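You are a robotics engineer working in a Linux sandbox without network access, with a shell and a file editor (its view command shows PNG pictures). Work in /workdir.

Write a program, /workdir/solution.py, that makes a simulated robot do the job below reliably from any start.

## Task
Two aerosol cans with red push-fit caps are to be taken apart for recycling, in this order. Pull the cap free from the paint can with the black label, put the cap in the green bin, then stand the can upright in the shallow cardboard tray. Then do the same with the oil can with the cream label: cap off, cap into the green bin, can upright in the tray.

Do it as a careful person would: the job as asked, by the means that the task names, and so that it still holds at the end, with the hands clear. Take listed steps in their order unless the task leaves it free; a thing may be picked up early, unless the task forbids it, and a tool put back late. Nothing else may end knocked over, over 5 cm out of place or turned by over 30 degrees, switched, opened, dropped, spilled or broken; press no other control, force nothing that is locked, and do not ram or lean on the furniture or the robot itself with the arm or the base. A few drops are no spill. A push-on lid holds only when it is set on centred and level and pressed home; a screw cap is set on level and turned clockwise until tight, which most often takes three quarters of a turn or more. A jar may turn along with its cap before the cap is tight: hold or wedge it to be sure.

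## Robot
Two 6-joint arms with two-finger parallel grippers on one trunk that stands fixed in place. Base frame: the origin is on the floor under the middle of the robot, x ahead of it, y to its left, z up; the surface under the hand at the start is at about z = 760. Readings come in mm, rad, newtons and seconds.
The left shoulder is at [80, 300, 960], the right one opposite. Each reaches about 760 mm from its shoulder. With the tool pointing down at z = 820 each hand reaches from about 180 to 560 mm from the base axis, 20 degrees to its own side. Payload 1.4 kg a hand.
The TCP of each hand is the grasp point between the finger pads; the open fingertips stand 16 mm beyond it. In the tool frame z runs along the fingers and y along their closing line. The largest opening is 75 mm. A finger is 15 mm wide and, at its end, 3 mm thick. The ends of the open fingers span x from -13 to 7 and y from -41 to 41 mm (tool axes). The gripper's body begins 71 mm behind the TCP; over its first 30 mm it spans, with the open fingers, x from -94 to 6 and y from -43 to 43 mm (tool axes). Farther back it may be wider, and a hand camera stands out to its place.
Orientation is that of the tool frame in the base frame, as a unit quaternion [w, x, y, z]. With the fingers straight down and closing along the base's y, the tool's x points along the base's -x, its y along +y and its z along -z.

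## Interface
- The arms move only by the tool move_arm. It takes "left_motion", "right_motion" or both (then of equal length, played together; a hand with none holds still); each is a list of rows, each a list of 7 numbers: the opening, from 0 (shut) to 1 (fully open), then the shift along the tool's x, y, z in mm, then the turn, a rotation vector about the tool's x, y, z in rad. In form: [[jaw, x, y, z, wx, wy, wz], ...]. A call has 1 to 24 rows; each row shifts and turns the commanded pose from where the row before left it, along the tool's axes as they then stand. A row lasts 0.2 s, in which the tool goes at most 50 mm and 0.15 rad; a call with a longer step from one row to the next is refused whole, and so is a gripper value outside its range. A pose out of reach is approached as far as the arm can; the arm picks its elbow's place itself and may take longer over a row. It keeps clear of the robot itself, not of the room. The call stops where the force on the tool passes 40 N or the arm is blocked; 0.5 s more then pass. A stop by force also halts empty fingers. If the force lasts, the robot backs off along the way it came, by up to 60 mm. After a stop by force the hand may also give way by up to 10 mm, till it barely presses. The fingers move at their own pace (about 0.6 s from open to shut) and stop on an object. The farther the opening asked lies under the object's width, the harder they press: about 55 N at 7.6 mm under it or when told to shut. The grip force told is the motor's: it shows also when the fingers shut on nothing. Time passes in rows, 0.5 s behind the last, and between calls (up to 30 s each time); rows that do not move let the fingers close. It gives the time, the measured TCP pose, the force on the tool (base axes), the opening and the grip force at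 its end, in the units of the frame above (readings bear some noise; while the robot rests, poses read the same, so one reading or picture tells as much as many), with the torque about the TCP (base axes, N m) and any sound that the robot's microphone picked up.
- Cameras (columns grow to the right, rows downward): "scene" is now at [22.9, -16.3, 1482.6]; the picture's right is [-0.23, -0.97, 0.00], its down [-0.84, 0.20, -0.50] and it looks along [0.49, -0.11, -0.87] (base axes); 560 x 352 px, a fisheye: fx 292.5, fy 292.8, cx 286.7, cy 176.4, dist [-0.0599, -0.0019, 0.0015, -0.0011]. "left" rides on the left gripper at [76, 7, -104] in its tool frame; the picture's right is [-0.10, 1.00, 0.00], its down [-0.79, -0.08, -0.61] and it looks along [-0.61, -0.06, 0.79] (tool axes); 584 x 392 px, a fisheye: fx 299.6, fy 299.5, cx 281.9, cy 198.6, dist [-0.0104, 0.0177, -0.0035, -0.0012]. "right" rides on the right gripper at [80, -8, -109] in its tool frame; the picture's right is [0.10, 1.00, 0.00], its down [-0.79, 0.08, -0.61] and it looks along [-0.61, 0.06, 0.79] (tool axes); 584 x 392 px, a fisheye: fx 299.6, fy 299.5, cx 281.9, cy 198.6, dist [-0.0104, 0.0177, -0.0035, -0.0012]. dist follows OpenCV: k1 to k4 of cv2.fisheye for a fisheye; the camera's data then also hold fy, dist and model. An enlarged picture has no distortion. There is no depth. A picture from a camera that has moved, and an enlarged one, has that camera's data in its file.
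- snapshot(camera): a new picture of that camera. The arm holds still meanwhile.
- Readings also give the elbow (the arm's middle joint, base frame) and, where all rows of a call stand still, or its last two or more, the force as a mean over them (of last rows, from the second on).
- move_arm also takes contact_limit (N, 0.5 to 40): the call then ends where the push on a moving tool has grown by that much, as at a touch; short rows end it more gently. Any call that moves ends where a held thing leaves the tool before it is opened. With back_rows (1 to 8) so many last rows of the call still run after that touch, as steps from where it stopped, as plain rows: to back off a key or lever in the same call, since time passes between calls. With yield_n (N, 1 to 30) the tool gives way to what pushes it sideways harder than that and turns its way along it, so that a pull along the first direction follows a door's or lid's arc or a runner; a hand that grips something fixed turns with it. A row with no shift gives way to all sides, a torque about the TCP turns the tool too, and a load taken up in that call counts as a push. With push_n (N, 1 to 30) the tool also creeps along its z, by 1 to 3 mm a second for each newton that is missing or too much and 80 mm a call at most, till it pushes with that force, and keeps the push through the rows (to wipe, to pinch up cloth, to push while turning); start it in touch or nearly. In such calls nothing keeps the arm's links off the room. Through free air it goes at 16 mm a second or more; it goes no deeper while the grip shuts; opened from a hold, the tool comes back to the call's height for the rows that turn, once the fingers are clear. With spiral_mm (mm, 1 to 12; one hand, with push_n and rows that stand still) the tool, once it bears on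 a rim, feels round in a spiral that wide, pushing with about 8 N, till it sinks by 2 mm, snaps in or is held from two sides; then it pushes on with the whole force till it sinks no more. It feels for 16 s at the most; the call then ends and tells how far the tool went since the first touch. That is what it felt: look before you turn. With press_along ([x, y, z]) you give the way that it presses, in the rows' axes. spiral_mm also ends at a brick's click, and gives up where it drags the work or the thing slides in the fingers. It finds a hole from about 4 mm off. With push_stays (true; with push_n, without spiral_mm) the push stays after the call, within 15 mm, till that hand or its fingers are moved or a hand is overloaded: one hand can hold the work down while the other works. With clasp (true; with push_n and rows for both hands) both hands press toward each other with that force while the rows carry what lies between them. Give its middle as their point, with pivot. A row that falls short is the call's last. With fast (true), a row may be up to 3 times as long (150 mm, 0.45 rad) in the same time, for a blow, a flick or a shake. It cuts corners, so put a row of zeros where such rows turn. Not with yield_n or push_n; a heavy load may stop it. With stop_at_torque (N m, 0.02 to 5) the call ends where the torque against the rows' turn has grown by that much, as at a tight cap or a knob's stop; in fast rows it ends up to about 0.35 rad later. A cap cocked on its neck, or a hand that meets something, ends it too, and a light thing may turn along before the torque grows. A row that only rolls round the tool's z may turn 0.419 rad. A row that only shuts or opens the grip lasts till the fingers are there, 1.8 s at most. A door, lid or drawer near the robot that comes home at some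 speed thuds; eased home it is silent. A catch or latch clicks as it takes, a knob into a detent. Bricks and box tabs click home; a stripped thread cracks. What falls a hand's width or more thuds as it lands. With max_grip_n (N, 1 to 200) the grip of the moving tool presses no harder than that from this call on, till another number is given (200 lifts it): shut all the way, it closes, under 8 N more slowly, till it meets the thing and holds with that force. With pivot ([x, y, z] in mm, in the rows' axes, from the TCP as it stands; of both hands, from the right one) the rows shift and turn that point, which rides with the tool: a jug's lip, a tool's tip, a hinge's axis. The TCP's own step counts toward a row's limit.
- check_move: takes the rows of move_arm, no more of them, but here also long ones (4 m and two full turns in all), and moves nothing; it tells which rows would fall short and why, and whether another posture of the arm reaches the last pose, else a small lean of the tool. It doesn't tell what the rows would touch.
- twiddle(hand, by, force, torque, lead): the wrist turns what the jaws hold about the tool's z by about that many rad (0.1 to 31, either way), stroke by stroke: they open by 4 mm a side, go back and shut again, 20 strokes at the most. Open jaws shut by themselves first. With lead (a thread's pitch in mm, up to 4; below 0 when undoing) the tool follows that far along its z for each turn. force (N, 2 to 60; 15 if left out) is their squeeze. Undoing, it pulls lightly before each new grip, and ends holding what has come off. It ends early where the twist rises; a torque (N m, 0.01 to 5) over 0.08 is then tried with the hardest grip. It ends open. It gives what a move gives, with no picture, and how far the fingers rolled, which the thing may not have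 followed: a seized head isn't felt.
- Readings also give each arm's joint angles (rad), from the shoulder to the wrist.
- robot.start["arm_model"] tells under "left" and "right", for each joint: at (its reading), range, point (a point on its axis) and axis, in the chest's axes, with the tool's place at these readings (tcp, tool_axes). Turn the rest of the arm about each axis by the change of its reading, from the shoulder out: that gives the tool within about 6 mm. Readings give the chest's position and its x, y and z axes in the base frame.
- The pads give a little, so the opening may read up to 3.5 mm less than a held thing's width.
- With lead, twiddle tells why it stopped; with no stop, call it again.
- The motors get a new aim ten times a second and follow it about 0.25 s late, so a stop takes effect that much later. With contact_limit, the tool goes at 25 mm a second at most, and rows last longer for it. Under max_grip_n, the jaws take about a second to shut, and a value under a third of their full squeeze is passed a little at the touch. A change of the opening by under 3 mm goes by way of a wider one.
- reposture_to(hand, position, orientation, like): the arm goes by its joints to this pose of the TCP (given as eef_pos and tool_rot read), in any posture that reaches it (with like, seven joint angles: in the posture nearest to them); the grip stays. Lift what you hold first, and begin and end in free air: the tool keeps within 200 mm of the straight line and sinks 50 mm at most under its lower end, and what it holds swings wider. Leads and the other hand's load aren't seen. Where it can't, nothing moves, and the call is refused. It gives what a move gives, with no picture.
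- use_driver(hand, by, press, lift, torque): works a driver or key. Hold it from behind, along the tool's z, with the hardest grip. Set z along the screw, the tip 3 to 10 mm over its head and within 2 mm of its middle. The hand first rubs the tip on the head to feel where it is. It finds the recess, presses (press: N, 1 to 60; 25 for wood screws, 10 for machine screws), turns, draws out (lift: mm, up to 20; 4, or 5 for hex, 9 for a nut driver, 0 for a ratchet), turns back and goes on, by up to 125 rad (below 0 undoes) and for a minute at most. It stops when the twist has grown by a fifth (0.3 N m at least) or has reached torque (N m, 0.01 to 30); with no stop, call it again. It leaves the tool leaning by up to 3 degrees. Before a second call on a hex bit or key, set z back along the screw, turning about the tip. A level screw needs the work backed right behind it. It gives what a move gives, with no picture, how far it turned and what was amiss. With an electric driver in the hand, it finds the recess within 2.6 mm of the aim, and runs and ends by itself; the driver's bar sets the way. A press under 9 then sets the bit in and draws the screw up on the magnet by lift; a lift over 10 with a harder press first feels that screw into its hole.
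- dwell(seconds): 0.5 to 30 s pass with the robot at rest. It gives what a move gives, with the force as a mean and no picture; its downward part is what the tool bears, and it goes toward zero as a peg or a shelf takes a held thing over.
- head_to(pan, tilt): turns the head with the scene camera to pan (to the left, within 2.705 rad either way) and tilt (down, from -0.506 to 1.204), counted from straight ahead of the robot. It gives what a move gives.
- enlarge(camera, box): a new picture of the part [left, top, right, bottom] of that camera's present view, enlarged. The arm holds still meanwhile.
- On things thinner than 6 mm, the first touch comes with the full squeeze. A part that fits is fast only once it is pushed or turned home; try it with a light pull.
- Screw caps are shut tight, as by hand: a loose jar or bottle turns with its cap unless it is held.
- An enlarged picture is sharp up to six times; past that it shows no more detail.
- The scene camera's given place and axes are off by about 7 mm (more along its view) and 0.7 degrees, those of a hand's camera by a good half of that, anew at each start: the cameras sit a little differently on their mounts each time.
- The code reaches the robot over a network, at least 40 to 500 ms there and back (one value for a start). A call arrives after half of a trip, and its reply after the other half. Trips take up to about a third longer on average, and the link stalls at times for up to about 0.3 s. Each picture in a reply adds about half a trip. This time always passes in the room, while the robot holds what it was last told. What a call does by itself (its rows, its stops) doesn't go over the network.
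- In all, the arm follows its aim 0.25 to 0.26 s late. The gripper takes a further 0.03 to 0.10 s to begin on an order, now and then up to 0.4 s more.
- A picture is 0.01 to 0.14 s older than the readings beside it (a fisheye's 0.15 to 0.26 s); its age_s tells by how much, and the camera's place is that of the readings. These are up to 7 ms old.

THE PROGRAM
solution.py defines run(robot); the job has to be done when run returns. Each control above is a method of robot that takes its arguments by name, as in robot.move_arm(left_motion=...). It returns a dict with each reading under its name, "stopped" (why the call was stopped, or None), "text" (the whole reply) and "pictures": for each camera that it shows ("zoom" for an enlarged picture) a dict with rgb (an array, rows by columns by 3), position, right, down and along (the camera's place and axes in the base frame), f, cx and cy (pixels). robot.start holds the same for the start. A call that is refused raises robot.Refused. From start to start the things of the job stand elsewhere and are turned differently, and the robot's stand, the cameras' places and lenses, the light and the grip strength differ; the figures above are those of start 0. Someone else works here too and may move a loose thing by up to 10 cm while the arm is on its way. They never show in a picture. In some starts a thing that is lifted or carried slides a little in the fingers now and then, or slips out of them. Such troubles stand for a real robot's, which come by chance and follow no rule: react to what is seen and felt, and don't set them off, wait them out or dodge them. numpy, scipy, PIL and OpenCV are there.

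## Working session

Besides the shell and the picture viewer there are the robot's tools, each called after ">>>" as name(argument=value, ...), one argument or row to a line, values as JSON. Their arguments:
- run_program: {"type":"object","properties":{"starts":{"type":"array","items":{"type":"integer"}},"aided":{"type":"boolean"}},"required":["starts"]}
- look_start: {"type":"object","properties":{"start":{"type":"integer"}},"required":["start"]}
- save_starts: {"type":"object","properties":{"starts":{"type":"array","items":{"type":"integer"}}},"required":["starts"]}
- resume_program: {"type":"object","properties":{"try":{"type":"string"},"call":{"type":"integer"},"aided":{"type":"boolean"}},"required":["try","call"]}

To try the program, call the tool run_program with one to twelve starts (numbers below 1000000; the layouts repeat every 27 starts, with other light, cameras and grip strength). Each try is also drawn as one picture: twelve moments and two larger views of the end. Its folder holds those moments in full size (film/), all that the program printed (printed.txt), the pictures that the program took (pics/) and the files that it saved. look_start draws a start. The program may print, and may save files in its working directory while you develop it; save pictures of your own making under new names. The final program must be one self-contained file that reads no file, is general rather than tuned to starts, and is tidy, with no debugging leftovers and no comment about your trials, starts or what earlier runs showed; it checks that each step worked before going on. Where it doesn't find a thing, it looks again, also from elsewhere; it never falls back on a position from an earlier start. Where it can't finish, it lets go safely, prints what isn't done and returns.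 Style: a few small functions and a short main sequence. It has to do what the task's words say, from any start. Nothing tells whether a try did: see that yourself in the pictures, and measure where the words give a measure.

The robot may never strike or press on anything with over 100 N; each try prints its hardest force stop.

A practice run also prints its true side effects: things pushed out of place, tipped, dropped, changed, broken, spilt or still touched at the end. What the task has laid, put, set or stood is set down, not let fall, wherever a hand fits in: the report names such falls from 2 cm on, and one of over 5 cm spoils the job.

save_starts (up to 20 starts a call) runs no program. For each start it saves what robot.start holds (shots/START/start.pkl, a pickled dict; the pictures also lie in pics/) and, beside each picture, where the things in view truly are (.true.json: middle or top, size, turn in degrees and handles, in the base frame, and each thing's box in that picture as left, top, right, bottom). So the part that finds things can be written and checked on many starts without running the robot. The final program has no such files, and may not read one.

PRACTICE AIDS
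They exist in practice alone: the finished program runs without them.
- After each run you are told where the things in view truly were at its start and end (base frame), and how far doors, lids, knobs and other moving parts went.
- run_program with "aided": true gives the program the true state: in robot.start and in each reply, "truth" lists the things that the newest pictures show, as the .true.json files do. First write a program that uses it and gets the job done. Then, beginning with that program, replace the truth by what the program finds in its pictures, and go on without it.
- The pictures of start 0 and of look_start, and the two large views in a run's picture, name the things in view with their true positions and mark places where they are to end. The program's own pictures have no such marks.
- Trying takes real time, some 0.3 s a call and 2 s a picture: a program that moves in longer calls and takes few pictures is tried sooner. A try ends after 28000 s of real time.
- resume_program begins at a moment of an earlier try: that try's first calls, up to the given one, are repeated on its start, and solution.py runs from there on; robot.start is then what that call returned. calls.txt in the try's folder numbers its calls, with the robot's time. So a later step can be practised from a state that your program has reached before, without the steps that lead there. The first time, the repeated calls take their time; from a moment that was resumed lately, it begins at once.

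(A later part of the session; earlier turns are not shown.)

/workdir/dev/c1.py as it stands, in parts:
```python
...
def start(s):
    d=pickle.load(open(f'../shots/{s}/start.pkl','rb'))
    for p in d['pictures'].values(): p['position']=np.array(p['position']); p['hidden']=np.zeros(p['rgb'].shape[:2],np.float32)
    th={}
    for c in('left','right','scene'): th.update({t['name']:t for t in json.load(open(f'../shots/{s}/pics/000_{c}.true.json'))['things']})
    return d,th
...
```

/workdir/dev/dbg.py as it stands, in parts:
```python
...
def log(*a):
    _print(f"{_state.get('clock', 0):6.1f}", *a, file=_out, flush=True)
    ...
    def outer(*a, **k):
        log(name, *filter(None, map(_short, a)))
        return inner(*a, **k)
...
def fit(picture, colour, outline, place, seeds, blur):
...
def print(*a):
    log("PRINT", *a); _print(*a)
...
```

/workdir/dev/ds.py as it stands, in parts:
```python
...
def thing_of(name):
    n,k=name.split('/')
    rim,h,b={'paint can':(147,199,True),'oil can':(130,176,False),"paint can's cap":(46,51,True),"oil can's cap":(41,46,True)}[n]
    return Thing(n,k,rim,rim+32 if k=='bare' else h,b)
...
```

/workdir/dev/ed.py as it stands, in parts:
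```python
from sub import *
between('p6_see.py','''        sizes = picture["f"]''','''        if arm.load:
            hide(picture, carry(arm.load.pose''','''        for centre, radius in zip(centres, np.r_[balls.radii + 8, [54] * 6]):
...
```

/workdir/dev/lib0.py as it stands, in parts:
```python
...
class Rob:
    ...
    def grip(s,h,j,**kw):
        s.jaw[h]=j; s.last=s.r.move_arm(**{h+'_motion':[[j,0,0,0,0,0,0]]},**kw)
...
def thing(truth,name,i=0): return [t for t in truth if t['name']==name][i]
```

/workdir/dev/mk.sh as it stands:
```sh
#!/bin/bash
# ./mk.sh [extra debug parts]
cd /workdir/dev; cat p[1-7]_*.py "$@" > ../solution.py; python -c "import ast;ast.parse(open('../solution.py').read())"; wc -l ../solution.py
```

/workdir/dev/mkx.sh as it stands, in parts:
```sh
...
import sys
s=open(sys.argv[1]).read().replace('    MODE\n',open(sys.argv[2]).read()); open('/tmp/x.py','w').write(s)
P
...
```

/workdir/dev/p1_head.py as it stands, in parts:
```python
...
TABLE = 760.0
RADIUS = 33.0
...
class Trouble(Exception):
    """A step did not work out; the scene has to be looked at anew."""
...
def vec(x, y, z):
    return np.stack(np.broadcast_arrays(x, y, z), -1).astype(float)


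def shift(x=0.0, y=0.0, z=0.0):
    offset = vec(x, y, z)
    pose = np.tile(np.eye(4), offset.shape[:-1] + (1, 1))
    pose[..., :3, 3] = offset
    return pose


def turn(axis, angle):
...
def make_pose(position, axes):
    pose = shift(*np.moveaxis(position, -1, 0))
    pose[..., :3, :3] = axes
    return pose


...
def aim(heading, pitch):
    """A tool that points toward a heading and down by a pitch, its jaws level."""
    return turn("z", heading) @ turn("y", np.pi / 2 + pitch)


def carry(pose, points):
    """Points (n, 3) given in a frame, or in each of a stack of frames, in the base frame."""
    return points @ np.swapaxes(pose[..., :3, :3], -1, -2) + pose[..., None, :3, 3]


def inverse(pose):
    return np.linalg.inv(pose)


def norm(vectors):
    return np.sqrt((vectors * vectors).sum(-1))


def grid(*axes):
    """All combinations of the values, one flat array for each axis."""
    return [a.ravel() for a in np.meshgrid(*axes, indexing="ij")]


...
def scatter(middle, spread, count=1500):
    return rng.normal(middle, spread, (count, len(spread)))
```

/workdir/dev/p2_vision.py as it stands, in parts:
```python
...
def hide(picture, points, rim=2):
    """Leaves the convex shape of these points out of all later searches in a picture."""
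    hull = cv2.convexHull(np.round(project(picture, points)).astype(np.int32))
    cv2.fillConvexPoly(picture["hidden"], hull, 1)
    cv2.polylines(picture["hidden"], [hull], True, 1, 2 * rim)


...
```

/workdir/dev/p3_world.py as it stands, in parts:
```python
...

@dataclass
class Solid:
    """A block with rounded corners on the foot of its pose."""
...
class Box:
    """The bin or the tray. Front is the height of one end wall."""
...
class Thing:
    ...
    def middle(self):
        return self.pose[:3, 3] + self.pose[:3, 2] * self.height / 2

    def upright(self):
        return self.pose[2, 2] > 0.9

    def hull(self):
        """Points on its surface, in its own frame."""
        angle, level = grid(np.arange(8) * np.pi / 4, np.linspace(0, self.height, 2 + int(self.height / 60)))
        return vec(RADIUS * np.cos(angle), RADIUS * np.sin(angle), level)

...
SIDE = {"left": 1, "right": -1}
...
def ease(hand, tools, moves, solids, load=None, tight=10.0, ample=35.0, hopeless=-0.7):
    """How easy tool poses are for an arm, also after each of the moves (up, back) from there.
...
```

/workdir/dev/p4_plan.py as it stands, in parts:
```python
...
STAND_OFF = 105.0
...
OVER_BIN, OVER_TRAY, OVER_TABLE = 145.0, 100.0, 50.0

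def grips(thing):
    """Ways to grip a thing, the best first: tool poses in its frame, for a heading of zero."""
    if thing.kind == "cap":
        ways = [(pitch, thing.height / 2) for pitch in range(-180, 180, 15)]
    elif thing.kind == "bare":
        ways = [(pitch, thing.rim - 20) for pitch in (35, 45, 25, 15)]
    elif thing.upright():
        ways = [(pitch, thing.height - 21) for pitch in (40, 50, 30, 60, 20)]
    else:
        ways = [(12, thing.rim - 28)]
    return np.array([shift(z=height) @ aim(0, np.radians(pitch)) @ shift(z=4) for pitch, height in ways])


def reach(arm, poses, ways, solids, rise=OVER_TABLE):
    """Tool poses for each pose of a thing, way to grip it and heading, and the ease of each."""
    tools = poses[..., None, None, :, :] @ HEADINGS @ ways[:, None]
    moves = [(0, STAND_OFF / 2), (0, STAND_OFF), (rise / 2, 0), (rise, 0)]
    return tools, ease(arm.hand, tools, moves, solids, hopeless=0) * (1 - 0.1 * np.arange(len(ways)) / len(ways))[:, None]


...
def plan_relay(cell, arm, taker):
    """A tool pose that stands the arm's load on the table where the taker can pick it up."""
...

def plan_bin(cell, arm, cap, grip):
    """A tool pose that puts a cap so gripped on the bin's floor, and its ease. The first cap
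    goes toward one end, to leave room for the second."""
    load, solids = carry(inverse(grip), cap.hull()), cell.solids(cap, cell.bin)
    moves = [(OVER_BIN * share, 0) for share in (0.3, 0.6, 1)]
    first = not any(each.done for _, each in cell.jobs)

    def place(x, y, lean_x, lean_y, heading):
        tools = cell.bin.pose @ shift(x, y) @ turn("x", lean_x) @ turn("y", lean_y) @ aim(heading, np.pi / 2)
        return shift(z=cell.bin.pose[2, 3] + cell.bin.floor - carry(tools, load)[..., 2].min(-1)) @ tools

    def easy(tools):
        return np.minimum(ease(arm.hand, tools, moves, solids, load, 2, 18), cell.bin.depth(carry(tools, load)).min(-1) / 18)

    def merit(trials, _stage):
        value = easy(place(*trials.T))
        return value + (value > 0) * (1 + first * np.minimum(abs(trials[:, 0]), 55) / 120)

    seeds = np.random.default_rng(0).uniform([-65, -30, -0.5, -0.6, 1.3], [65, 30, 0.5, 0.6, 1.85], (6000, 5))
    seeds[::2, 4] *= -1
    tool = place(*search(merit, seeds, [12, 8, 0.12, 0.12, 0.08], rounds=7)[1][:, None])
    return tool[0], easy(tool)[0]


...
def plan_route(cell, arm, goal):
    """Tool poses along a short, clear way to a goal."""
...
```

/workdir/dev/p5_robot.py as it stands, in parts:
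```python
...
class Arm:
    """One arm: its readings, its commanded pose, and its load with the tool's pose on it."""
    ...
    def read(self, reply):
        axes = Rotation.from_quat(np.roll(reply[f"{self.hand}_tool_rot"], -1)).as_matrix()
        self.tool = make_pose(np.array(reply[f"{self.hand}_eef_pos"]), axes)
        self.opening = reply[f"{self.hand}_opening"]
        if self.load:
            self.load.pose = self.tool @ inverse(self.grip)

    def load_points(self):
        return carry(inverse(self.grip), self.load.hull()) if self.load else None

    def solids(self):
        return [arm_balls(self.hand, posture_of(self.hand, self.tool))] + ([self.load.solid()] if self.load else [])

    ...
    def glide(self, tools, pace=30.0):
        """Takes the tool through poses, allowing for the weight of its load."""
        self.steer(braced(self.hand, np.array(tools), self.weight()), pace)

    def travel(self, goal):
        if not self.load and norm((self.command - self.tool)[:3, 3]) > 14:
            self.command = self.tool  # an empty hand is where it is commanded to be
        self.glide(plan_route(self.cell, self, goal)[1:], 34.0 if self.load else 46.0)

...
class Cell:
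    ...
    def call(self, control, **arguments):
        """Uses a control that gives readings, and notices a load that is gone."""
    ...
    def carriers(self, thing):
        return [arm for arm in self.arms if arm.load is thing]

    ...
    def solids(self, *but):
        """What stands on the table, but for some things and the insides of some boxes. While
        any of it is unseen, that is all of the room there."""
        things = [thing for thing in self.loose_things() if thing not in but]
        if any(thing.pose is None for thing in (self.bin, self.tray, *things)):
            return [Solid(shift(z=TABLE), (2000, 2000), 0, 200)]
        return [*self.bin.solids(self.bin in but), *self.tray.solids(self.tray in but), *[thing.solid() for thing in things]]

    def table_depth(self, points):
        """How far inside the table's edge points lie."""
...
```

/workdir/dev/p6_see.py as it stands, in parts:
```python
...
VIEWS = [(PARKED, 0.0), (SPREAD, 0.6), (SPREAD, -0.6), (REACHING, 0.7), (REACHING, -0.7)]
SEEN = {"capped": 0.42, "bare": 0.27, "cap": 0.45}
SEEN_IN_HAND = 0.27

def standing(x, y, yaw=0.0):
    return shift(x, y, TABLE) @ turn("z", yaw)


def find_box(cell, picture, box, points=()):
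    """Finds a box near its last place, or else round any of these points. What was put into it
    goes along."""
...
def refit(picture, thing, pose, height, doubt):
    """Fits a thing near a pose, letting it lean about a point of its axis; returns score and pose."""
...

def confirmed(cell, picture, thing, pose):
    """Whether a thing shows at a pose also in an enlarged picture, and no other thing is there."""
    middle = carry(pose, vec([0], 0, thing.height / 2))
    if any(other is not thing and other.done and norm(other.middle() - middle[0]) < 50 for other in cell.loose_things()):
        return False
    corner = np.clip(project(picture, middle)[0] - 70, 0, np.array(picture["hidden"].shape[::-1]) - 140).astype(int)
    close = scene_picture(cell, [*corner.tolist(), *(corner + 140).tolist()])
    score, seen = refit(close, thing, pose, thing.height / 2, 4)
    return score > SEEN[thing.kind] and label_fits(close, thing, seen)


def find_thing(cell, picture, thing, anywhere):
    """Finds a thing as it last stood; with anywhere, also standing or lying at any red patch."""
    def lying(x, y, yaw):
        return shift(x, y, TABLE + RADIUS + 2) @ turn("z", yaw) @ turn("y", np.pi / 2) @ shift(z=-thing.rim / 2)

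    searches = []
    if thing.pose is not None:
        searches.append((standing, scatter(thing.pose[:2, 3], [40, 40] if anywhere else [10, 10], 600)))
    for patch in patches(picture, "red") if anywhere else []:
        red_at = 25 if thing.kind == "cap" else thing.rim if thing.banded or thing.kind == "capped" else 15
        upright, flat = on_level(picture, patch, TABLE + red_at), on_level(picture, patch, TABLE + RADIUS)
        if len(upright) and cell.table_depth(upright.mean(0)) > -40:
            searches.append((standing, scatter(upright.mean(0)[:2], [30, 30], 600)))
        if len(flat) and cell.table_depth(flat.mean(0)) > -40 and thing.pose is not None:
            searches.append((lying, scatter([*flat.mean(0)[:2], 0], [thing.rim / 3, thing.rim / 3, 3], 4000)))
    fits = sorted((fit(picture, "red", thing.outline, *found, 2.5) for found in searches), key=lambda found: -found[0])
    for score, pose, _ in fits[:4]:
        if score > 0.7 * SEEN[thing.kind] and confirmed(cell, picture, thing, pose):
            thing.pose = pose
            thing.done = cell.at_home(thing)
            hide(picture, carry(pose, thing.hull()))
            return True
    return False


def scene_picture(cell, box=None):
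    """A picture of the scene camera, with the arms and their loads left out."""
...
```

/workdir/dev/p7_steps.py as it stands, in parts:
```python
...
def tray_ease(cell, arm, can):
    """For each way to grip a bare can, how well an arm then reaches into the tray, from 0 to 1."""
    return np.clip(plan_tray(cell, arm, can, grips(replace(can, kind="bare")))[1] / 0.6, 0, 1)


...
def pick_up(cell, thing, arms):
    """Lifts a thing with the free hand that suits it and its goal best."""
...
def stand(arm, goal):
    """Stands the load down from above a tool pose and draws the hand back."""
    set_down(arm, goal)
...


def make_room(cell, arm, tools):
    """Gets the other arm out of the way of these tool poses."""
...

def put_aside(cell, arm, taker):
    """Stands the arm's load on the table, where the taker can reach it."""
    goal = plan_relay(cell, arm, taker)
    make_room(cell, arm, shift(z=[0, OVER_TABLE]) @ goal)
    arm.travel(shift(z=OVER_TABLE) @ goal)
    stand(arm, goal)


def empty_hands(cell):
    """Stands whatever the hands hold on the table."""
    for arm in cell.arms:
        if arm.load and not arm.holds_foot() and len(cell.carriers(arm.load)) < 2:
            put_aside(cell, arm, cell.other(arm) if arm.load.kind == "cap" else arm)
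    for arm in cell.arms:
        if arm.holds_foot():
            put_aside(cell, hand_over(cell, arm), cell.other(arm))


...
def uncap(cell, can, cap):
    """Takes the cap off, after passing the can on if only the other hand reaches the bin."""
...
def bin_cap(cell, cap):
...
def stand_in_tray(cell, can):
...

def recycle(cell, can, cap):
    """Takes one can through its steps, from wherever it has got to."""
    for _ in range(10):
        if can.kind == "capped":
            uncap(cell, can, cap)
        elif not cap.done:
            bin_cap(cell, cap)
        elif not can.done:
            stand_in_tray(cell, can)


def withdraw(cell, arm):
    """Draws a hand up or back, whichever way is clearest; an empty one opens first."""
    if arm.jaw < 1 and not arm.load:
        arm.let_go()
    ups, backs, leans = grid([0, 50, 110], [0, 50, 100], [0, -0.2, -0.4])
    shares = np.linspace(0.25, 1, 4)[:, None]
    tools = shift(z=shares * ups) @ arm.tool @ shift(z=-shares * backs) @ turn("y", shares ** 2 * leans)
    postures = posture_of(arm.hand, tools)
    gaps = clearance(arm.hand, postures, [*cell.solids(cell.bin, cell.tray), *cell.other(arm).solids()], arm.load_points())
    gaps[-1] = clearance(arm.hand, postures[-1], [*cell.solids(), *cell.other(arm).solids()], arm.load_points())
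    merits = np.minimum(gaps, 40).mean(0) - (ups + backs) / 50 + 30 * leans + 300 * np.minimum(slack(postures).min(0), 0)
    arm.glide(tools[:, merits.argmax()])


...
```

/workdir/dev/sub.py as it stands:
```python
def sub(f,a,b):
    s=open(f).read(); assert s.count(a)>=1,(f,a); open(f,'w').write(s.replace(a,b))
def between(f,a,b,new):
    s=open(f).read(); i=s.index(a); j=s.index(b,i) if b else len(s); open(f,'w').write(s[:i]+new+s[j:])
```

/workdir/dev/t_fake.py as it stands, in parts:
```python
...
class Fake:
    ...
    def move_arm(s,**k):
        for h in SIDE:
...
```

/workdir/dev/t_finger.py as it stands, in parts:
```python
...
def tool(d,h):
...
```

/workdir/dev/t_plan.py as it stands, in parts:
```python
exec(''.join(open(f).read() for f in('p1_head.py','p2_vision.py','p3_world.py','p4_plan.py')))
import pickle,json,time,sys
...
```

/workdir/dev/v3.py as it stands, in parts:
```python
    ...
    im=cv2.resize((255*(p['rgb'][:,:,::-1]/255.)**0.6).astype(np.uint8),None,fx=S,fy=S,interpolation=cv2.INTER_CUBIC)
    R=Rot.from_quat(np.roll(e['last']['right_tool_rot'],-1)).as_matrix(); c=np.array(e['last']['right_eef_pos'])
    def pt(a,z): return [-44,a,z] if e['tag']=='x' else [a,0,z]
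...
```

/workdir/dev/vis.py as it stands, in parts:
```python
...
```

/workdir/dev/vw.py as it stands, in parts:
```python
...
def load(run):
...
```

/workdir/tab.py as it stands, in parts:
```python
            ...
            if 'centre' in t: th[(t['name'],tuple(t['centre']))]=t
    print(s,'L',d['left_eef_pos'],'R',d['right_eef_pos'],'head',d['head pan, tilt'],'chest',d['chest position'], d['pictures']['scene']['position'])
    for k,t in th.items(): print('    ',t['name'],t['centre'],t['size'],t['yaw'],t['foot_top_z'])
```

View /workdir/pics/a.png

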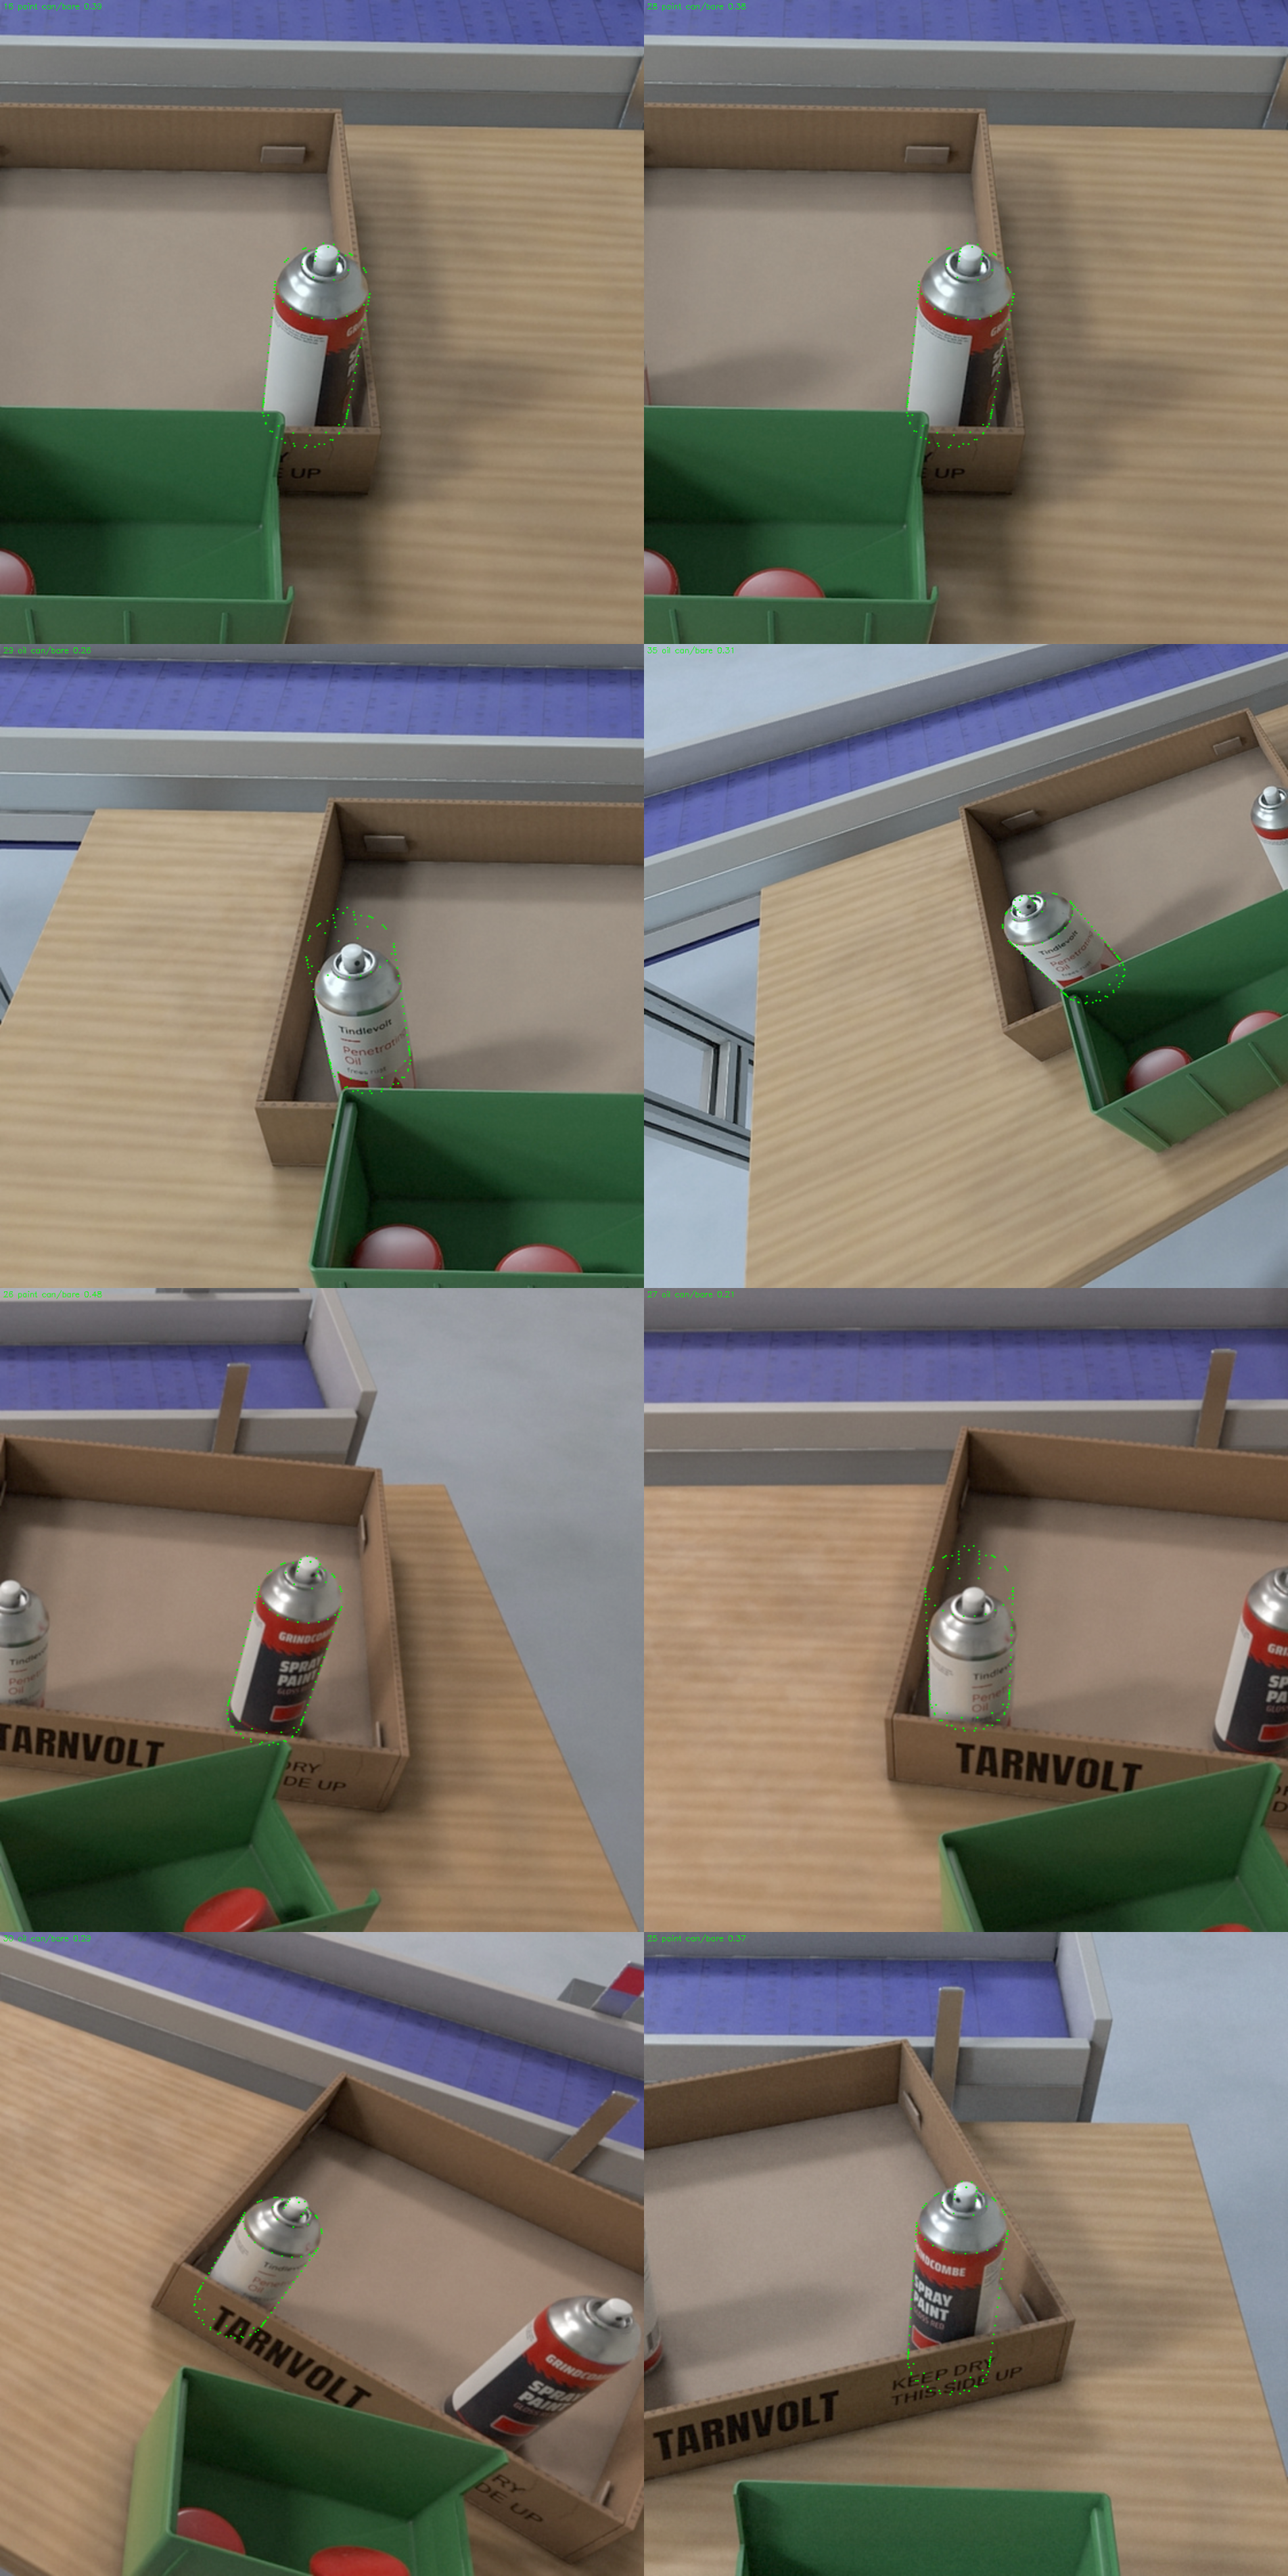

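```bash
cd /workdir/dev; cat > /tmp/mv.py <<'E'
import sys,glob,pickle,numpy as np,re
for f in sorted(glob.glob('/workdir/runs/02[0-2]_start*/log.pkl')):
    L=pickle.load(open(f,'rb')); first={}; out=[]
    t={}
    for l in open(f.replace('log.pkl','out.txt')):
        w=l.split()
        if len(w)>3 and w[1]=='mv' and float(w[-1])<70: t.setdefault(len(t),float(w[0]))
    for p in L:
        for th in p['truth'] or []:
            n=th['name']
            if n in('lid',) or 'centre' not in th: continue
            c=np.array(th['centre'])
            if n not in first: first[n]=c
            elif 12<np.linalg.norm(c-first[n])<130 and abs(c[2]-first[n][2])<3 and n not in [o[0] for o in out]: out.append((n,p['clock'],(c-first[n]).round()))
    if out: print(f.split('/')[-2],out)
E
python /tmp/mv.py; cat vw.py | head -40
```

```text
020_start16 [('spray can', 112.9, array([18., 89.,  0.]))]
021_start2 [('penetrating oil can', 403.2, array([-104.,  -28.,    0.]))]
022_start7 [('spray can', 72.1, array([-74.,  -3.,   0.]))]
import sys,glob,pickle,numpy as np,cv2
from vis import sheet
def load(run):
    L=pickle.load(open(glob.glob(f'/workdir/runs/{run}*/log.pkl')[0],'rb'))
    for p in L:
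        p['rgb']=cv2.imdecode(p['jpg'],1); sh=p['rgb'].shape[:2]
        un=lambda h:np.unpackbits(h)[:sh[0]*sh[1]].reshape(sh).astype(np.float32)
        p['hidden']=un(p['hidden'])
        for f in p['fits']: f['hidden']=un(f['hidden'])
    return L
def draw(p,i,S=1):
    im=cv2.resize((255*(p['rgb'][:,:,::-1]/255.)**.75).astype(np.uint8),None,fx=S,fy=S); best={}
    for f in p['fits']:
        if f['score']>best.get(f['name'],{'score':-9})['score']: best[f['name']]=f
    for k,f in enumerate(best.values()):
        col=[(0,255,0),(255,255,0),(0,255,255),(255,0,255),(255,128,0),(0,128,255)][k%6]
        for uv in f['uv']: cv2.circle(im,tuple(np.round(((np.clip(uv,-99,999)+.5)*S-.5)*4).astype(int)),4,col,-1,cv2.LINE_AA,2)
        cv2.putText(im,f"{i} {f['name']} {f['score']:.2f}",(5,15+15*k),0,.45,col)
    return im
if __name__=='__main__':
    ims=[]
    for a in sys.argv[1:]:
        run,idx=a.split(':'); L=load(run)
        ims+=[draw(L[i],i) for i in (range(len(L)) if not idx else eval(f'np.r_[{idx.replace("-",":")}]')) if i<len(L)]
    cv2.imwrite('/workdir/pics/a.png',sheet(ims,3 if len(ims)<10 else 4,1 if len(ims)<10 else .8))
```

```bash
cd /workdir/dev; python - <<'E'
from sub import *
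sub('p6_see.py','''def confirmed(cell, picture, thing, pose):''','''def past_walls(cell, picture, spot):
    """A picture without the boxes' walls that stand between its camera and a spot on the table."""
    picture = dict(picture, hidden=picture["hidden"].copy())
    for wall in [wall for box in (cell.bin, cell.tray) if box.pose is not None for wall in box.solids(hollow=True)]:
        ends = carry(inverse(wall.pose), np.array([picture["position"], vec(*spot[:2], TABLE)]))
        if ends[:, np.argmin(wall.half)].prod() < 0:
            hide(picture, carry(wall.pose, vec(*grid(*np.outer(wall.half, [-1, 0, 1]), [0, wall.height]))), rim=1)
    return picture


def confirmed(cell, picture, thing, pose):''')
sub('p6_see.py','close = scene_picture(cell, [*corner.tolist(), *(corner + 140).tolist()])','close = past_walls(cell, scene_picture(cell, [*corner.tolist(), *(corner + 140).tolist()]), middle[0])')
sub('p6_see.py','''    fits = sorted((fit(picture, "red", thing.outline, *found, 2.5) for found in searches), key=lambda found: -found[0])
    for score, pose, _ in fits[:4]:''','''    fits = [fit(past_walls(cell, picture, seeds.mean(0)), "red", thing.outline, place, seeds, 2.5) for place, seeds in searches]
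    for score, pose, _ in sorted(fits, key=lambda found: -found[0])[:4]:''')
E
./mk.sh; cat > c9.py <<'E'
from ds import *
import glob
class C: pass
for d in sorted(glob.glob('/workdir/runs/02[12]_start*'))[int(sys.argv[1])::2]:
    run=d.split('/')[-1]; L=load(run+'/../'+run) if 0 else None
    L=pickle.load(open(d+'/log.pkl','rb'))
    for p in L:
        p['rgb']=cv2.imdecode(p['jpg'],1); sh=p['rgb'].shape[:2]
        for f in p['fits']: f['hidden']=np.unpackbits(f['hidden'])[:sh[0]*sh[1]].reshape(sh).astype(np.float32)
    c=C(); c.bin=Box("green bin", (235, 150, 125), front=65, floor=4, green=True); c.tray=Box("tray", (385, 385, 72), front=72, floor=7, green=False)
    out=run; seen=set()
    for i,p in enumerate(L):
        if p['camera']=='scene':
            for box in(c.bin,c.tray):
                fs=[f for f in p['fits'] if f['name'].startswith(box.name)]
                if fs and max(f['score'] for f in fs)>.35: box.pose=max(fs,key=lambda f:f['score'])['pose']
            sc=p
        if p['camera']=='zoom' and 'bare' in p['fits'][0]['name']:
            n=p['fits'][0]['name']; th=thing_of(n)
            if (id(sc),n) in seen: continue
            seen.add((id(sc),n))
            f=[f for f in sc['fits'] if f['name']==n][0]; sc['hidden']=f['hidden']; st=f['start'][:2,3]
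            s1,pose,_=fit(past_walls(c,sc,st),'red',th.outline,standing,scatter(st,[10,10],600),2.5)
            p['hidden']=p['fits'][0]['hidden']
            s2,p2=refit(past_walls(c,p,pose[:3,3]),th,pose,80,4)
            out+=f" | {i}{n[0]} {f['score']:.2f}>{s1:.2f} z{max(g['score'] for g in p['fits']):.2f}>{s2:.2f} d{norm(pose[:2,3]-st):.0f}"
    print(out,flush=True)
E
export OMP_NUM_THREADS=1 OPENBLAS_NUM_THREADS=1; python c9.py 0 > o0.txt & python c9.py 1 > o1.txt; wait; cat o0.txt o1.txt | cut -c1-260
```

```text
1346 ../solution.py
021_start10 | 13p 0.38>0.38 z0.55>0.55 d8 | 25p 0.38>0.37 z0.54>0.54 d1 | 26o 0.44>0.40 z0.48>0.49 d11
021_start12 | 13p 0.41>0.39 z0.56>0.55 d2 | 25p 0.41>0.39 z0.56>0.55 d0 | 26o 0.34>0.42 z0.40>0.55 d28
021_start2 | 14p 0.43>0.48 z0.56>0.61 d20 | 29p 0.44>0.49 z0.56>0.60 d1 | 30o 0.37>0.38 z0.59>0.58 d6
021_start3 | 13p 0.46>0.46 z0.53>0.52 d4 | 25p 0.46>0.46 z0.52>0.52 d0 | 26o 0.37>0.45 z0.43>0.54 d4
021_start5 | 13p 0.30>0.34 z0.42>0.50 d15 | 26p 0.31>0.35 z0.41>0.50 d1 | 27o 0.28>0.47 z0.35>0.48 d12
021_start7 | 13p 0.53>0.53 z0.62>0.62 d8 | 25p 0.54>0.54 z0.61>0.61 d3 | 28p 0.54>0.54 z0.61>0.60 d0 | 31p 0.55>0.55 z0.60>0.60 d1 | 34p 0.55>0.55 z0.61>0.61 d1 | 37p 0.55>0.54 z0.61>0.61 d1 | 40p 0.55>0.55 z0.60>0.60 d1 | 43p 0.54>0.54 z0.60>0.60 d1 | 46p 0.5
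022_start13 | 13p 0.51>0.50 z0.61>0.60 d12 | 25p 0.52>0.50 z0.61>0.60 d1 | 26o 0.28>0.41 z0.37>0.47 d13
022_start17 | 13p 0.25>0.45 z0.37>0.59 d26 | 25p 0.26>0.44 z0.37>0.61 d1 | 26o 0.38>0.37 z0.49>0.49 d22
022_start24 | 13p 0.36>0.42 z0.46>0.53 d9 | 26p 0.36>0.41 z0.48>0.53 d2 | 27o 0.24>0.46 z0.21>0.55 d12 | 30o 0.21>0.43 z0.29>0.56 d5
022_start7 | 19p 0.53>0.52 z0.64>0.64 d14 | 31p 0.53>0.53 z0.63>0.63 d1 | 32o 0.47>0.47 z0.56>0.56 d13
021_start11 | 13p 0.44>0.43 z0.57>0.55 d10 | 25p 0.44>0.42 z0.57>0.56 d1 | 26o 0.25>0.41 z0.31>0.49 d19
021_start14 | 13p 0.50>0.49 z0.59>0.59 d14 | 27p 0.50>0.50 z0.59>0.59 d1 | 28o 0.40>0.39 z0.56>0.55 d10
021_start24 | 13p 0.26>0.44 z0.38>0.57 d9 | 25p 0.26>0.42 z0.38>0.56 d3 | 28p 0.25>0.41 z0.38>0.57 d3 | 31p 0.25>0.41 z0.38>0.57 d4 | 34p 0.25>0.41 z0.38>0.56 d3 | 37p 0.27>0.43 z0.39>0.57 d2 | 40p 0.25>0.41 z0.39>0.57 d2 | 43p 0.24>0.41 z0.39>0.56 d3 | 46p 0.
021_start4 | 13p 0.49>0.47 z0.59>0.59 d7 | 25p 0.49>0.46 z0.59>0.59 d2 | 26o 0.48>0.41 z0.59>0.55 d20
021_start6 | 13p 0.41>0.41 z0.57>0.58 d8 | 25p 0.41>0.41 z0.57>0.59 d0 | 28o -0.01>-0.01 z0.14>0.02 d17 | 30o -0.01>0.00 z0.15>0.01 d21 | 33p 0.41>0.42 z0.57>0.59 d2 | 35o -0.01>-0.01 z0.14>0.01 d7 | 38o -0.01>-0.01 z0.15>0.00 d10 | 40o -0.01>-0.01 z0.12>0.02 
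021_start9 | 13p 0.33>0.42 z0.46>0.58 d36 | 25p 0.32>0.41 z0.45>0.57 d2 | 28p 0.31>0.41 z0.45>0.57 d1 | 31p 0.32>0.41 z0.45>0.57 d2 | 34p 0.33>0.42 z0.46>0.58 d1 | 35o 0.12>0.14 z0.58>0.12 d41 | 37p 0.33>0.42 z0.46>0.59 d1 | 38o 0.18>0.18 z0.58>0.10 d29 | 40p 
022_start15 | 13p 0.51>0.51 z0.55>0.58 d10 | 26p 0.50>0.50 z0.55>0.58 d1 | 27o 0.42>0.38 z0.46>0.47 d17
022_start19 | 16p 0.20>0.40 z0.39>0.59 d25 | 28p 0.20>0.40 z0.38>0.55 d3 | 29o 0.28>0.47 z0.26>0.54 d2 | 32o 0.24>0.48 z0.26>0.51 d11 | 35o 0.20>0.36 z0.31>0.50 d11
022_start6 | 13p 0.41>0.39 z0.59>0.58 d5 | 28p 0.40>0.38 z0.58>0.58 d1 | 29o 0.49>0.45 z0.59>0.57 d4
022_start9 | 13p 0.31>0.44 z0.46>0.62 d38 | 25p 0.31>0.44 z0.46>0.63 d1 | 26o 0.39>0.36 z0.49>0.49 d5
```

```bash
cd /workdir/dev; python - <<'E'
from sub import *
sub('p6_see.py','SEEN = {"capped": 0.42, "bare": 0.27, "cap": 0.45}','SEEN = {"capped": 0.42, "bare": 0.33, "cap": 0.45}')
sub('p6_see.py','''def standing(x, y, yaw=0.0):
    return shift(x, y, TABLE) @ turn("z", yaw)


''','')
sub('p6_see.py','''    def lying(x, y, yaw):
        return shift(x, y, TABLE + RADIUS + 2) @ turn("z", yaw) @ turn("y", np.pi / 2) @ shift(z=-thing.rim / 2)

''','')
sub('p6_see.py','searches.append((lying, ','searches.append((thing.lying, ')
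sub('p3_world.py','''@dataclass
class Solid:''','''def standing(x, y, yaw=0.0):
    return shift(x, y, TABLE) @ turn("z", yaw)


@dataclass
class Solid:''')
sub('p3_world.py','''    def hull(self):''','''    def lying(self, x, y, yaw):
        """Its pose when it lies on the table, its top toward the yaw and its x down."""
        return standing(x, y, yaw) @ shift(-self.rim / 2, 0, RADIUS + 2) @ turn("y", np.pi / 2)

    def hull(self):''')
between('p4_plan.py','def grips(thing):','def reach(','''def grip_at(height, pitch, roll=0.0):
    return shift(z=height) @ aim(0, np.radians(pitch)) @ turn("z", roll) @ shift(z=4)


def grips(thing):
    """Ways to grip a thing, the best first: tool poses in its frame, for a heading of zero."""
    if thing.kind == "cap":
        return grip_at(thing.height / 2, np.arange(-180, 180, 15))
    if not thing.upright():
        return np.array([grip_at(thing.rim - 32, 15), *grip_at(thing.rim * 0.6, *grid(np.arange(-60, 61, 15), [0, np.pi]))])
    if thing.kind == "bare":
        return grip_at(thing.rim - 20, [35, 45, 25, 15])
    return grip_at(thing.height - 21, [40, 50, 30, 60, 20])


''')
sub('p4_plan.py','''def plan_bin(''','''def plan_lay(cell, arm):
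    """A tool pose that lays the arm's can down where a hand can grip it in the best way."""
    can, solids, moves = arm.load, cell.solids(arm.load), [(0, STAND_OFF), (OVER_TABLE, 0)]
    poses = can.lying(*grid(np.arange(220, 640, 30), np.arange(-510, 511, 30), np.arange(24) * np.pi / 12))
    lays = ease(arm.hand, poses @ arm.grip, moves, solids, arm.load_points(), hopeless=0)
    poses, lays = poses[lays > 0], lays[lays > 0]
    picks = np.max([ease(hand, poses @ grips(can)[0], moves, solids, hopeless=0) for hand in SIDE], 0)
    both = np.minimum(np.minimum(lays, picks), (cell.table_depth(carry(poses, can.hull())).min(-1) - 30) / 80)
    if not np.any(both > 0):
        raise Trouble(f"no free place on the table for the {can.name}")
    return poses[np.argmax(np.minimum(both, 0.7) + (both > 0) - norm(poses[:, :3, 3] - can.pose[:3, 3]) / 2000)] @ arm.grip


def plan_bin(''')
sub('p7_steps.py','grips(replace(can, kind="bare")))[1]','grips(replace(can, kind="bare", pose=np.eye(4))))[1]')
sub('p7_steps.py','''    if thing.kind == "bare":
        return tray_ease(cell, arm, thing)[:, None]
''','''    if thing.kind != "cap" and not thing.upright():
        return np.eye(len(grips(thing)), 1)
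    if thing.kind == "bare":
        return tray_ease(cell, arm, thing)[:, None]
''')
between('p7_steps.py','def put_aside','def empty_hands','''def put_aside(cell, arm, taker):
    """Stands the arm's load on the table, where the taker can reach it. A fallen can that is
    gripped too low to be stood up is laid down so that it can be gripped better."""
    low = arm.load.kind != "cap" and arm.grip[2, 3] < arm.load.rim - 40
    goal = plan_lay(cell, arm) if low else plan_relay(cell, arm, taker)
    make_room(cell, arm, shift(z=[0, OVER_TABLE]) @ goal)
    arm.travel(shift(z=OVER_TABLE) @ goal)
    stand(arm, goal)


''')
between('p7_steps.py','def recycle','def withdraw','''def recycle(cell, can, cap):
    """Takes one can through its steps, from wherever it has got to."""
    for _ in range(12):
        if can.kind == "bare" and not cap.done:
            bin_cap(cell, cap)
        elif not can.upright():
            arm = (cell.carriers(can) or [pick_up(cell, can, cell.arms)])[0]
            put_aside(cell, arm, arm)
        elif can.kind == "capped":
            uncap(cell, can, cap)
        elif not can.done:
            stand_in_tray(cell, can)


''')
E
cat x_pull.py | head -30; cat t_fake.py
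```

```text
_pp = _print
def run(robot):
    cell = Cell(robot); holder, puller = cell.arms
    holder.jaw = puller.jaw = 0.0
    holder.command = shift(-0.1, -1.5, -3) @ holder.tool
    puller.command = braced("right", puller.tool, 3.6)
    h0, p0 = holder.tool, puller.tool
    can = h0 @ inverse(FOOT_GRIP)
    def rot(a, b): return np.degrees(Rotation.from_matrix(a[:3, :3] @ b[:3, :3].T).as_rotvec())
    def show(tag):
        r = _state["reply"]
        log("##", tag, "holder", (holder.tool - h0)[:3, 3], rot(holder.tool, h0), np.round(r["left_force"]), r["left_wrist_torque"], "puller", (puller.tool - p0)[:3, 3], rot(puller.tool, p0), np.round(r["right_force"]), r["right_wrist_torque"], cell.heard)
    MODE
    p = cell.snapshot("scene"); log("##", [(t["name"], t["centre"], t.get("tilt")) for t in p["truth"] if t["name"] in ("spray can", "lid")])
import glob,sys,time,pickle,json
exec(''.join(open(f).read() for f in sorted(glob.glob('p[1-7]_*.py'))))
np.set_printoptions(precision=2,suppress=True,linewidth=200)
def layout(s):
    th={}
    for c in('scene','left','right'): th.update({t['name']:t for t in json.load(open(f'../shots/{s}/pics/000_{c}.true.json'))['things']})
    d=pickle.load(open(f'../shots/{s}/start.pkl','rb')); p=dict(d['pictures']['scene']); p['position']=np.array(p['position']); p['hidden']=np.zeros(p['rgb'].shape[:2],np.float32)
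    return d,p,th
class Fake:
    class Refused(Exception): pass
    def __init__(s,d):
        s.start=d; s.T={h:make_pose(np.array(d[h+'_eef_pos']),Rotation.from_quat(np.roll(d[h+'_tool_rot'],-1)).as_matrix()) for h in SIDE}; s.o={h:75 for h in SIDE}; s.n=0; s.worst=9
    def reply(s):
        r=dict(stopped=None,text='')
        for h in SIDE: r.update({h+'_eef_pos':s.T[h][:3,3].copy(),h+'_tool_rot':np.roll(Rotation.from_matrix(s.T[h][:3,:3]).as_quat(),1),h+'_opening':s.o[h]})
        return r
    def dwell(s,**k): return s.reply()
    def move_arm(s,**k):
        for h in SIDE:
            rows=k.get(h+'_motion',[]); assert len(rows)<=24
            for r in rows:
                assert norm(np.array(r[1:4]))<=50 and norm(np.array(r[4:]))<=.15,r
                s.T[h]=s.T[h]@make_pose(np.array(r[1:4]),Rotation.from_rotvec(r[4:]).as_matrix()); s.o[h]=75 if r[0] else 65; s.n+=1
                s.worst=min(s.worst,slack(posture_of(h,s.T[h])))
        return s.reply()
def desc(arm,T): c=posture_of(arm.hand,T); return f"{arm.hand[0]}{np.degrees(np.arcsin(-T[2,2])):.0f}".replace('  ',' ')
def survey(cell):
    for a in cell.arms: park(a)
    if cell.table is None:
        b,t=TH.get('parts bin'),TH['small cardboard tray']
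        tb=on_level(P,patches(P,'brown')[0],TABLE); cell.table=ConvexHull(tb[:,:2]).equations
        find_box(cell,P,cell.bin,on_level(P,patches(P,'green')[0],TABLE+70)); cell.tray.pose=standing(*t['centre'][:2],np.radians(t['yaw']))
        if b: OUT.append(f"yaw {(np.degrees(np.arctan2(*cell.bin.pose[1::-1,0]))-b['yaw'])%360:.0f}")
        for (can,_),n in zip(cell.jobs,('spray can','penetrating oil can')): can.pose=standing(*TH[n]['centre'][:2])
sight=lambda arm,thing,pose,grip,doubt:pose
sight_bin=lambda cell,arm:cell.bin.pose
def sight_cap(cell,arm,cap): return standing(*cap.middle()[:2])
look_round=lambda *a:P
_fb=find_box
CAN_WEIGHT=PULL=0
def find_box(c,p,box,pts=()): return _fb(c,p,box,pts) if len(pts) else True
def set_down(arm,goal): arm.glide([goal]); arm.let_go()
def wrap(name,f):
    g=globals()[name]
    def h(*a,**k):
        r=g(*a,**k); OUT.append(f(r,*a)); assert len(OUT)<22,OUT; return r
    globals()[name]=h
wrap('pick_up',lambda r,c,t,a:f"|pick {r.hand[0]}")
wrap('plan_meeting',lambda r,c,a,w:f"meet {r[0]:.1f} z{(r[1]@inverse(a.grip))[2,3]:.0f}")
wrap('put_in_bin',lambda r,c,a,g:f"bin {desc(a,g)} x{(inverse(c.bin.pose)@g)[0,3]:.0f} sl{slack(posture_of(a.hand,g)):.1f}")
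wrap('relay',lambda r,c,a,t:'RELAY')
wrap('stand',lambda r,a,g:f"stand {desc(a,g)} sl{slack(posture_of(a.hand,g)):.1f} in{min(a.cell.tray.depth(c.middle()) if c.kind=='bare' else 999 for c,_ in a.cell.jobs):.0f}")
_pr=plan_route
def plan_route(cell,arm,goal):
    try: r=_pr(cell,arm,goal)
    except Trouble:
        c=posture_of(arm.hand,arm.tool); OUT.append(f"[{desc(arm,arm.tool)} {c} {[int(clearance(arm.hand,c,[k])) for k in [*cell.solids(arm.load),*cell.other(arm).solids()]]} goal {clearance(arm.hand,posture_of(arm.hand,goal),cell.other(arm).solids()):.0f}]"); raise
    pass; g=clearance(arm.hand,posture_of(arm.hand,r),[*cell.solids(arm.load),*cell.other(arm).solids()],arm.load_points())
    if g[5:-5].min()<18: OUT.append(f'(gap {g[5:-5].min():.0f})')
    return r
if __name__=='__main__':
  for s in map(int,sys.argv[1:]):
    d,P,TH=layout(s); OUT=[]; f=Fake(d); t0=time.time(); _p=print
    print=lambda t:OUT.append('!'+str(t)[:40].replace('Both caps are in the bin and both cans s','ok'))
    try: run(f)
    except AssertionError: OUT.append('LOOP')
    print=_p
    print(s,f'{time.time()-t0:.0f}s rows {f.n} worst {f.worst:.2f}',*OUT,flush=True)
```

```bash
cd /workdir/dev; cat > x_drop.py <<'E'


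SCEN = TABLE_OF_SCENARIOS
SIG = SIGNATURES
_travel, _n = Arm.travel, [0]
class Over(BaseException): pass
def _dropping(self, goal):
    sig = np.r_[self.cell.robot.start["left_eef_pos"], self.cell.robot.start["right_eef_pos"]]
    kind, k, frac, tilt, heading = SCEN[min(SCEN, key=lambda s: norm(np.array(SIG[s]) - sig))]
    if self.load and self.load.kind == kind:
        _n[0] += 1
        if _n[0] == k:
            route = plan_route(self.cell, self, goal)
            if frac: self.glide(route[1:int(frac * 60)])
            axis = np.array([-np.sin(np.radians(heading)), np.cos(np.radians(heading)), 0])
            if tilt: self.glide([make_pose(self.tool[:3, 3], Rotation.from_rotvec(axis * np.radians(tilt)).as_matrix() @ self.tool[:3, :3])])
            log("DROP", self.load.name, self.load.pose[:3, 3])
            self.cell.robot.move_arm(**{self.hand + "_motion": [[1, 0, 0, 0, 0, 0, 0]] * 5 + [[1, 0, 0, -20, 0, 0, 0]] * 2 + [[0, 0, 0, 0, 0, 0, 0]]})
            self.cell.call("dwell", seconds=0.5)
    return _travel(self, goal)
Arm.travel = _dropping
_recycle = recycle
def recycle(cell, can, cap):
    if can is cell.jobs[1][0]: raise Exception("first can done")
    return _recycle(cell, can, cap)
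E
cat > mkd.sh <<'E'
python - "$1" "$2" <<'P'
import sys,pickle
sc=eval(sys.argv[2]); sig={}
for s in sc:
    d=pickle.load(open(f'../shots/{s}/start.pkl','rb')); sig[s]=[float(v) for v in (*d['left_eef_pos'],*d['right_eef_pos'])]
print(sig)
open('/tmp/x.py','w').write(open(sys.argv[1]).read().replace('TABLE_OF_SCENARIOS',repr(sc)).replace('SIGNATURES',repr(sig)))
P
./mk.sh dbg.py /tmp/x.py
E
chmod +x mkd.sh; python - <<'E'
import json
for s in (18,20,22,23,25,26,1,2,3):
    th={}
    for c in('scene','left','right'): th.update({t['name']:t for t in json.load(open(f'../shots/{s}/pics/000_{c}.true.json'))['things']})
    print(s,[(n[:6],t['centre'][:2]) for n,t in th.items() if n in('spray can','penetrating oil can','parts bin','small cardboard tray')])
E
```

```text
18 [('spray ', [437.0, -199.0]), ('small ', [740.0, -11.0]), ('penetr', [435.0, 201.0]), ('parts ', [450.0, -11.0])]
20 [('spray ', [359.0, -81.0]), ('small ', [777.0, 27.0]), ('penetr', [466.0, 378.0]), ('parts ', [450.0, 97.0])]
22 [('spray ', [464.0, -359.0]), ('small ', [784.0, -26.0]), ('penetr', [506.0, 281.0]), ('parts ', [430.0, 33.0])]
23 [('spray ', [495.0, -218.0]), ('small ', [794.0, 37.0]), ('penetr', [470.0, 238.0]), ('parts ', [411.0, 52.0])]
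25 [('spray ', [480.0, -367.0]), ('small ', [787.0, -52.0]), ('penetr', [556.0, 281.0]), ('parts ', [443.0, -50.0])]
26 [('spray ', [445.0, -393.0]), ('small ', [761.0, -6.0]), ('penetr', [367.0, 209.0]), ('parts ', [355.0, -142.0])]
1 [('spray ', [233.0, -194.0]), ('small ', [664.0, -359.0]), ('penetr', [663.0, 193.0]), ('parts ', [412.0, -82.0])]
2 [('spray ', [477.0, -221.0]), ('small ', [819.0, -144.0]), ('penetr', [581.0, 230.0]), ('parts ', [445.0, -50.0])]
3 [('spray ', [490.0, -426.0]), ('small ', [776.0, -143.0]), ('penetr', [461.0, 182.0])]
```

```bash
cd /workdir/dev; ./mkd.sh x_drop.py "{22:('capped',1,0,35,0),25:('capped',1,0,35,180),26:('capped',1,0,35,-90),23:('cap',1,0.1,0,0),20:('bare',3,0.4,0,0),18:('bare',3,0.95,30,90)}"
```

```text
{22: [307.3, 300.8, 884.9, 316.3, -546.9, 886.4], 25: [394.0, 300.3, 889.5, 309.2, -553.3, 886.3], 26: [397.4, 299.5, 884.4, 282.6, -579.9, 881.8], 23: [301.3, 301.9, 886.1, 305.5, -299.8, 883.9], 20: [306.7, 300.3, 886.6, 398.4, -300.0, 885.7], 18: [397.6, 301.4, 886.3, 397.2, -301.9, 885.7]}
1476 ../solution.py
```

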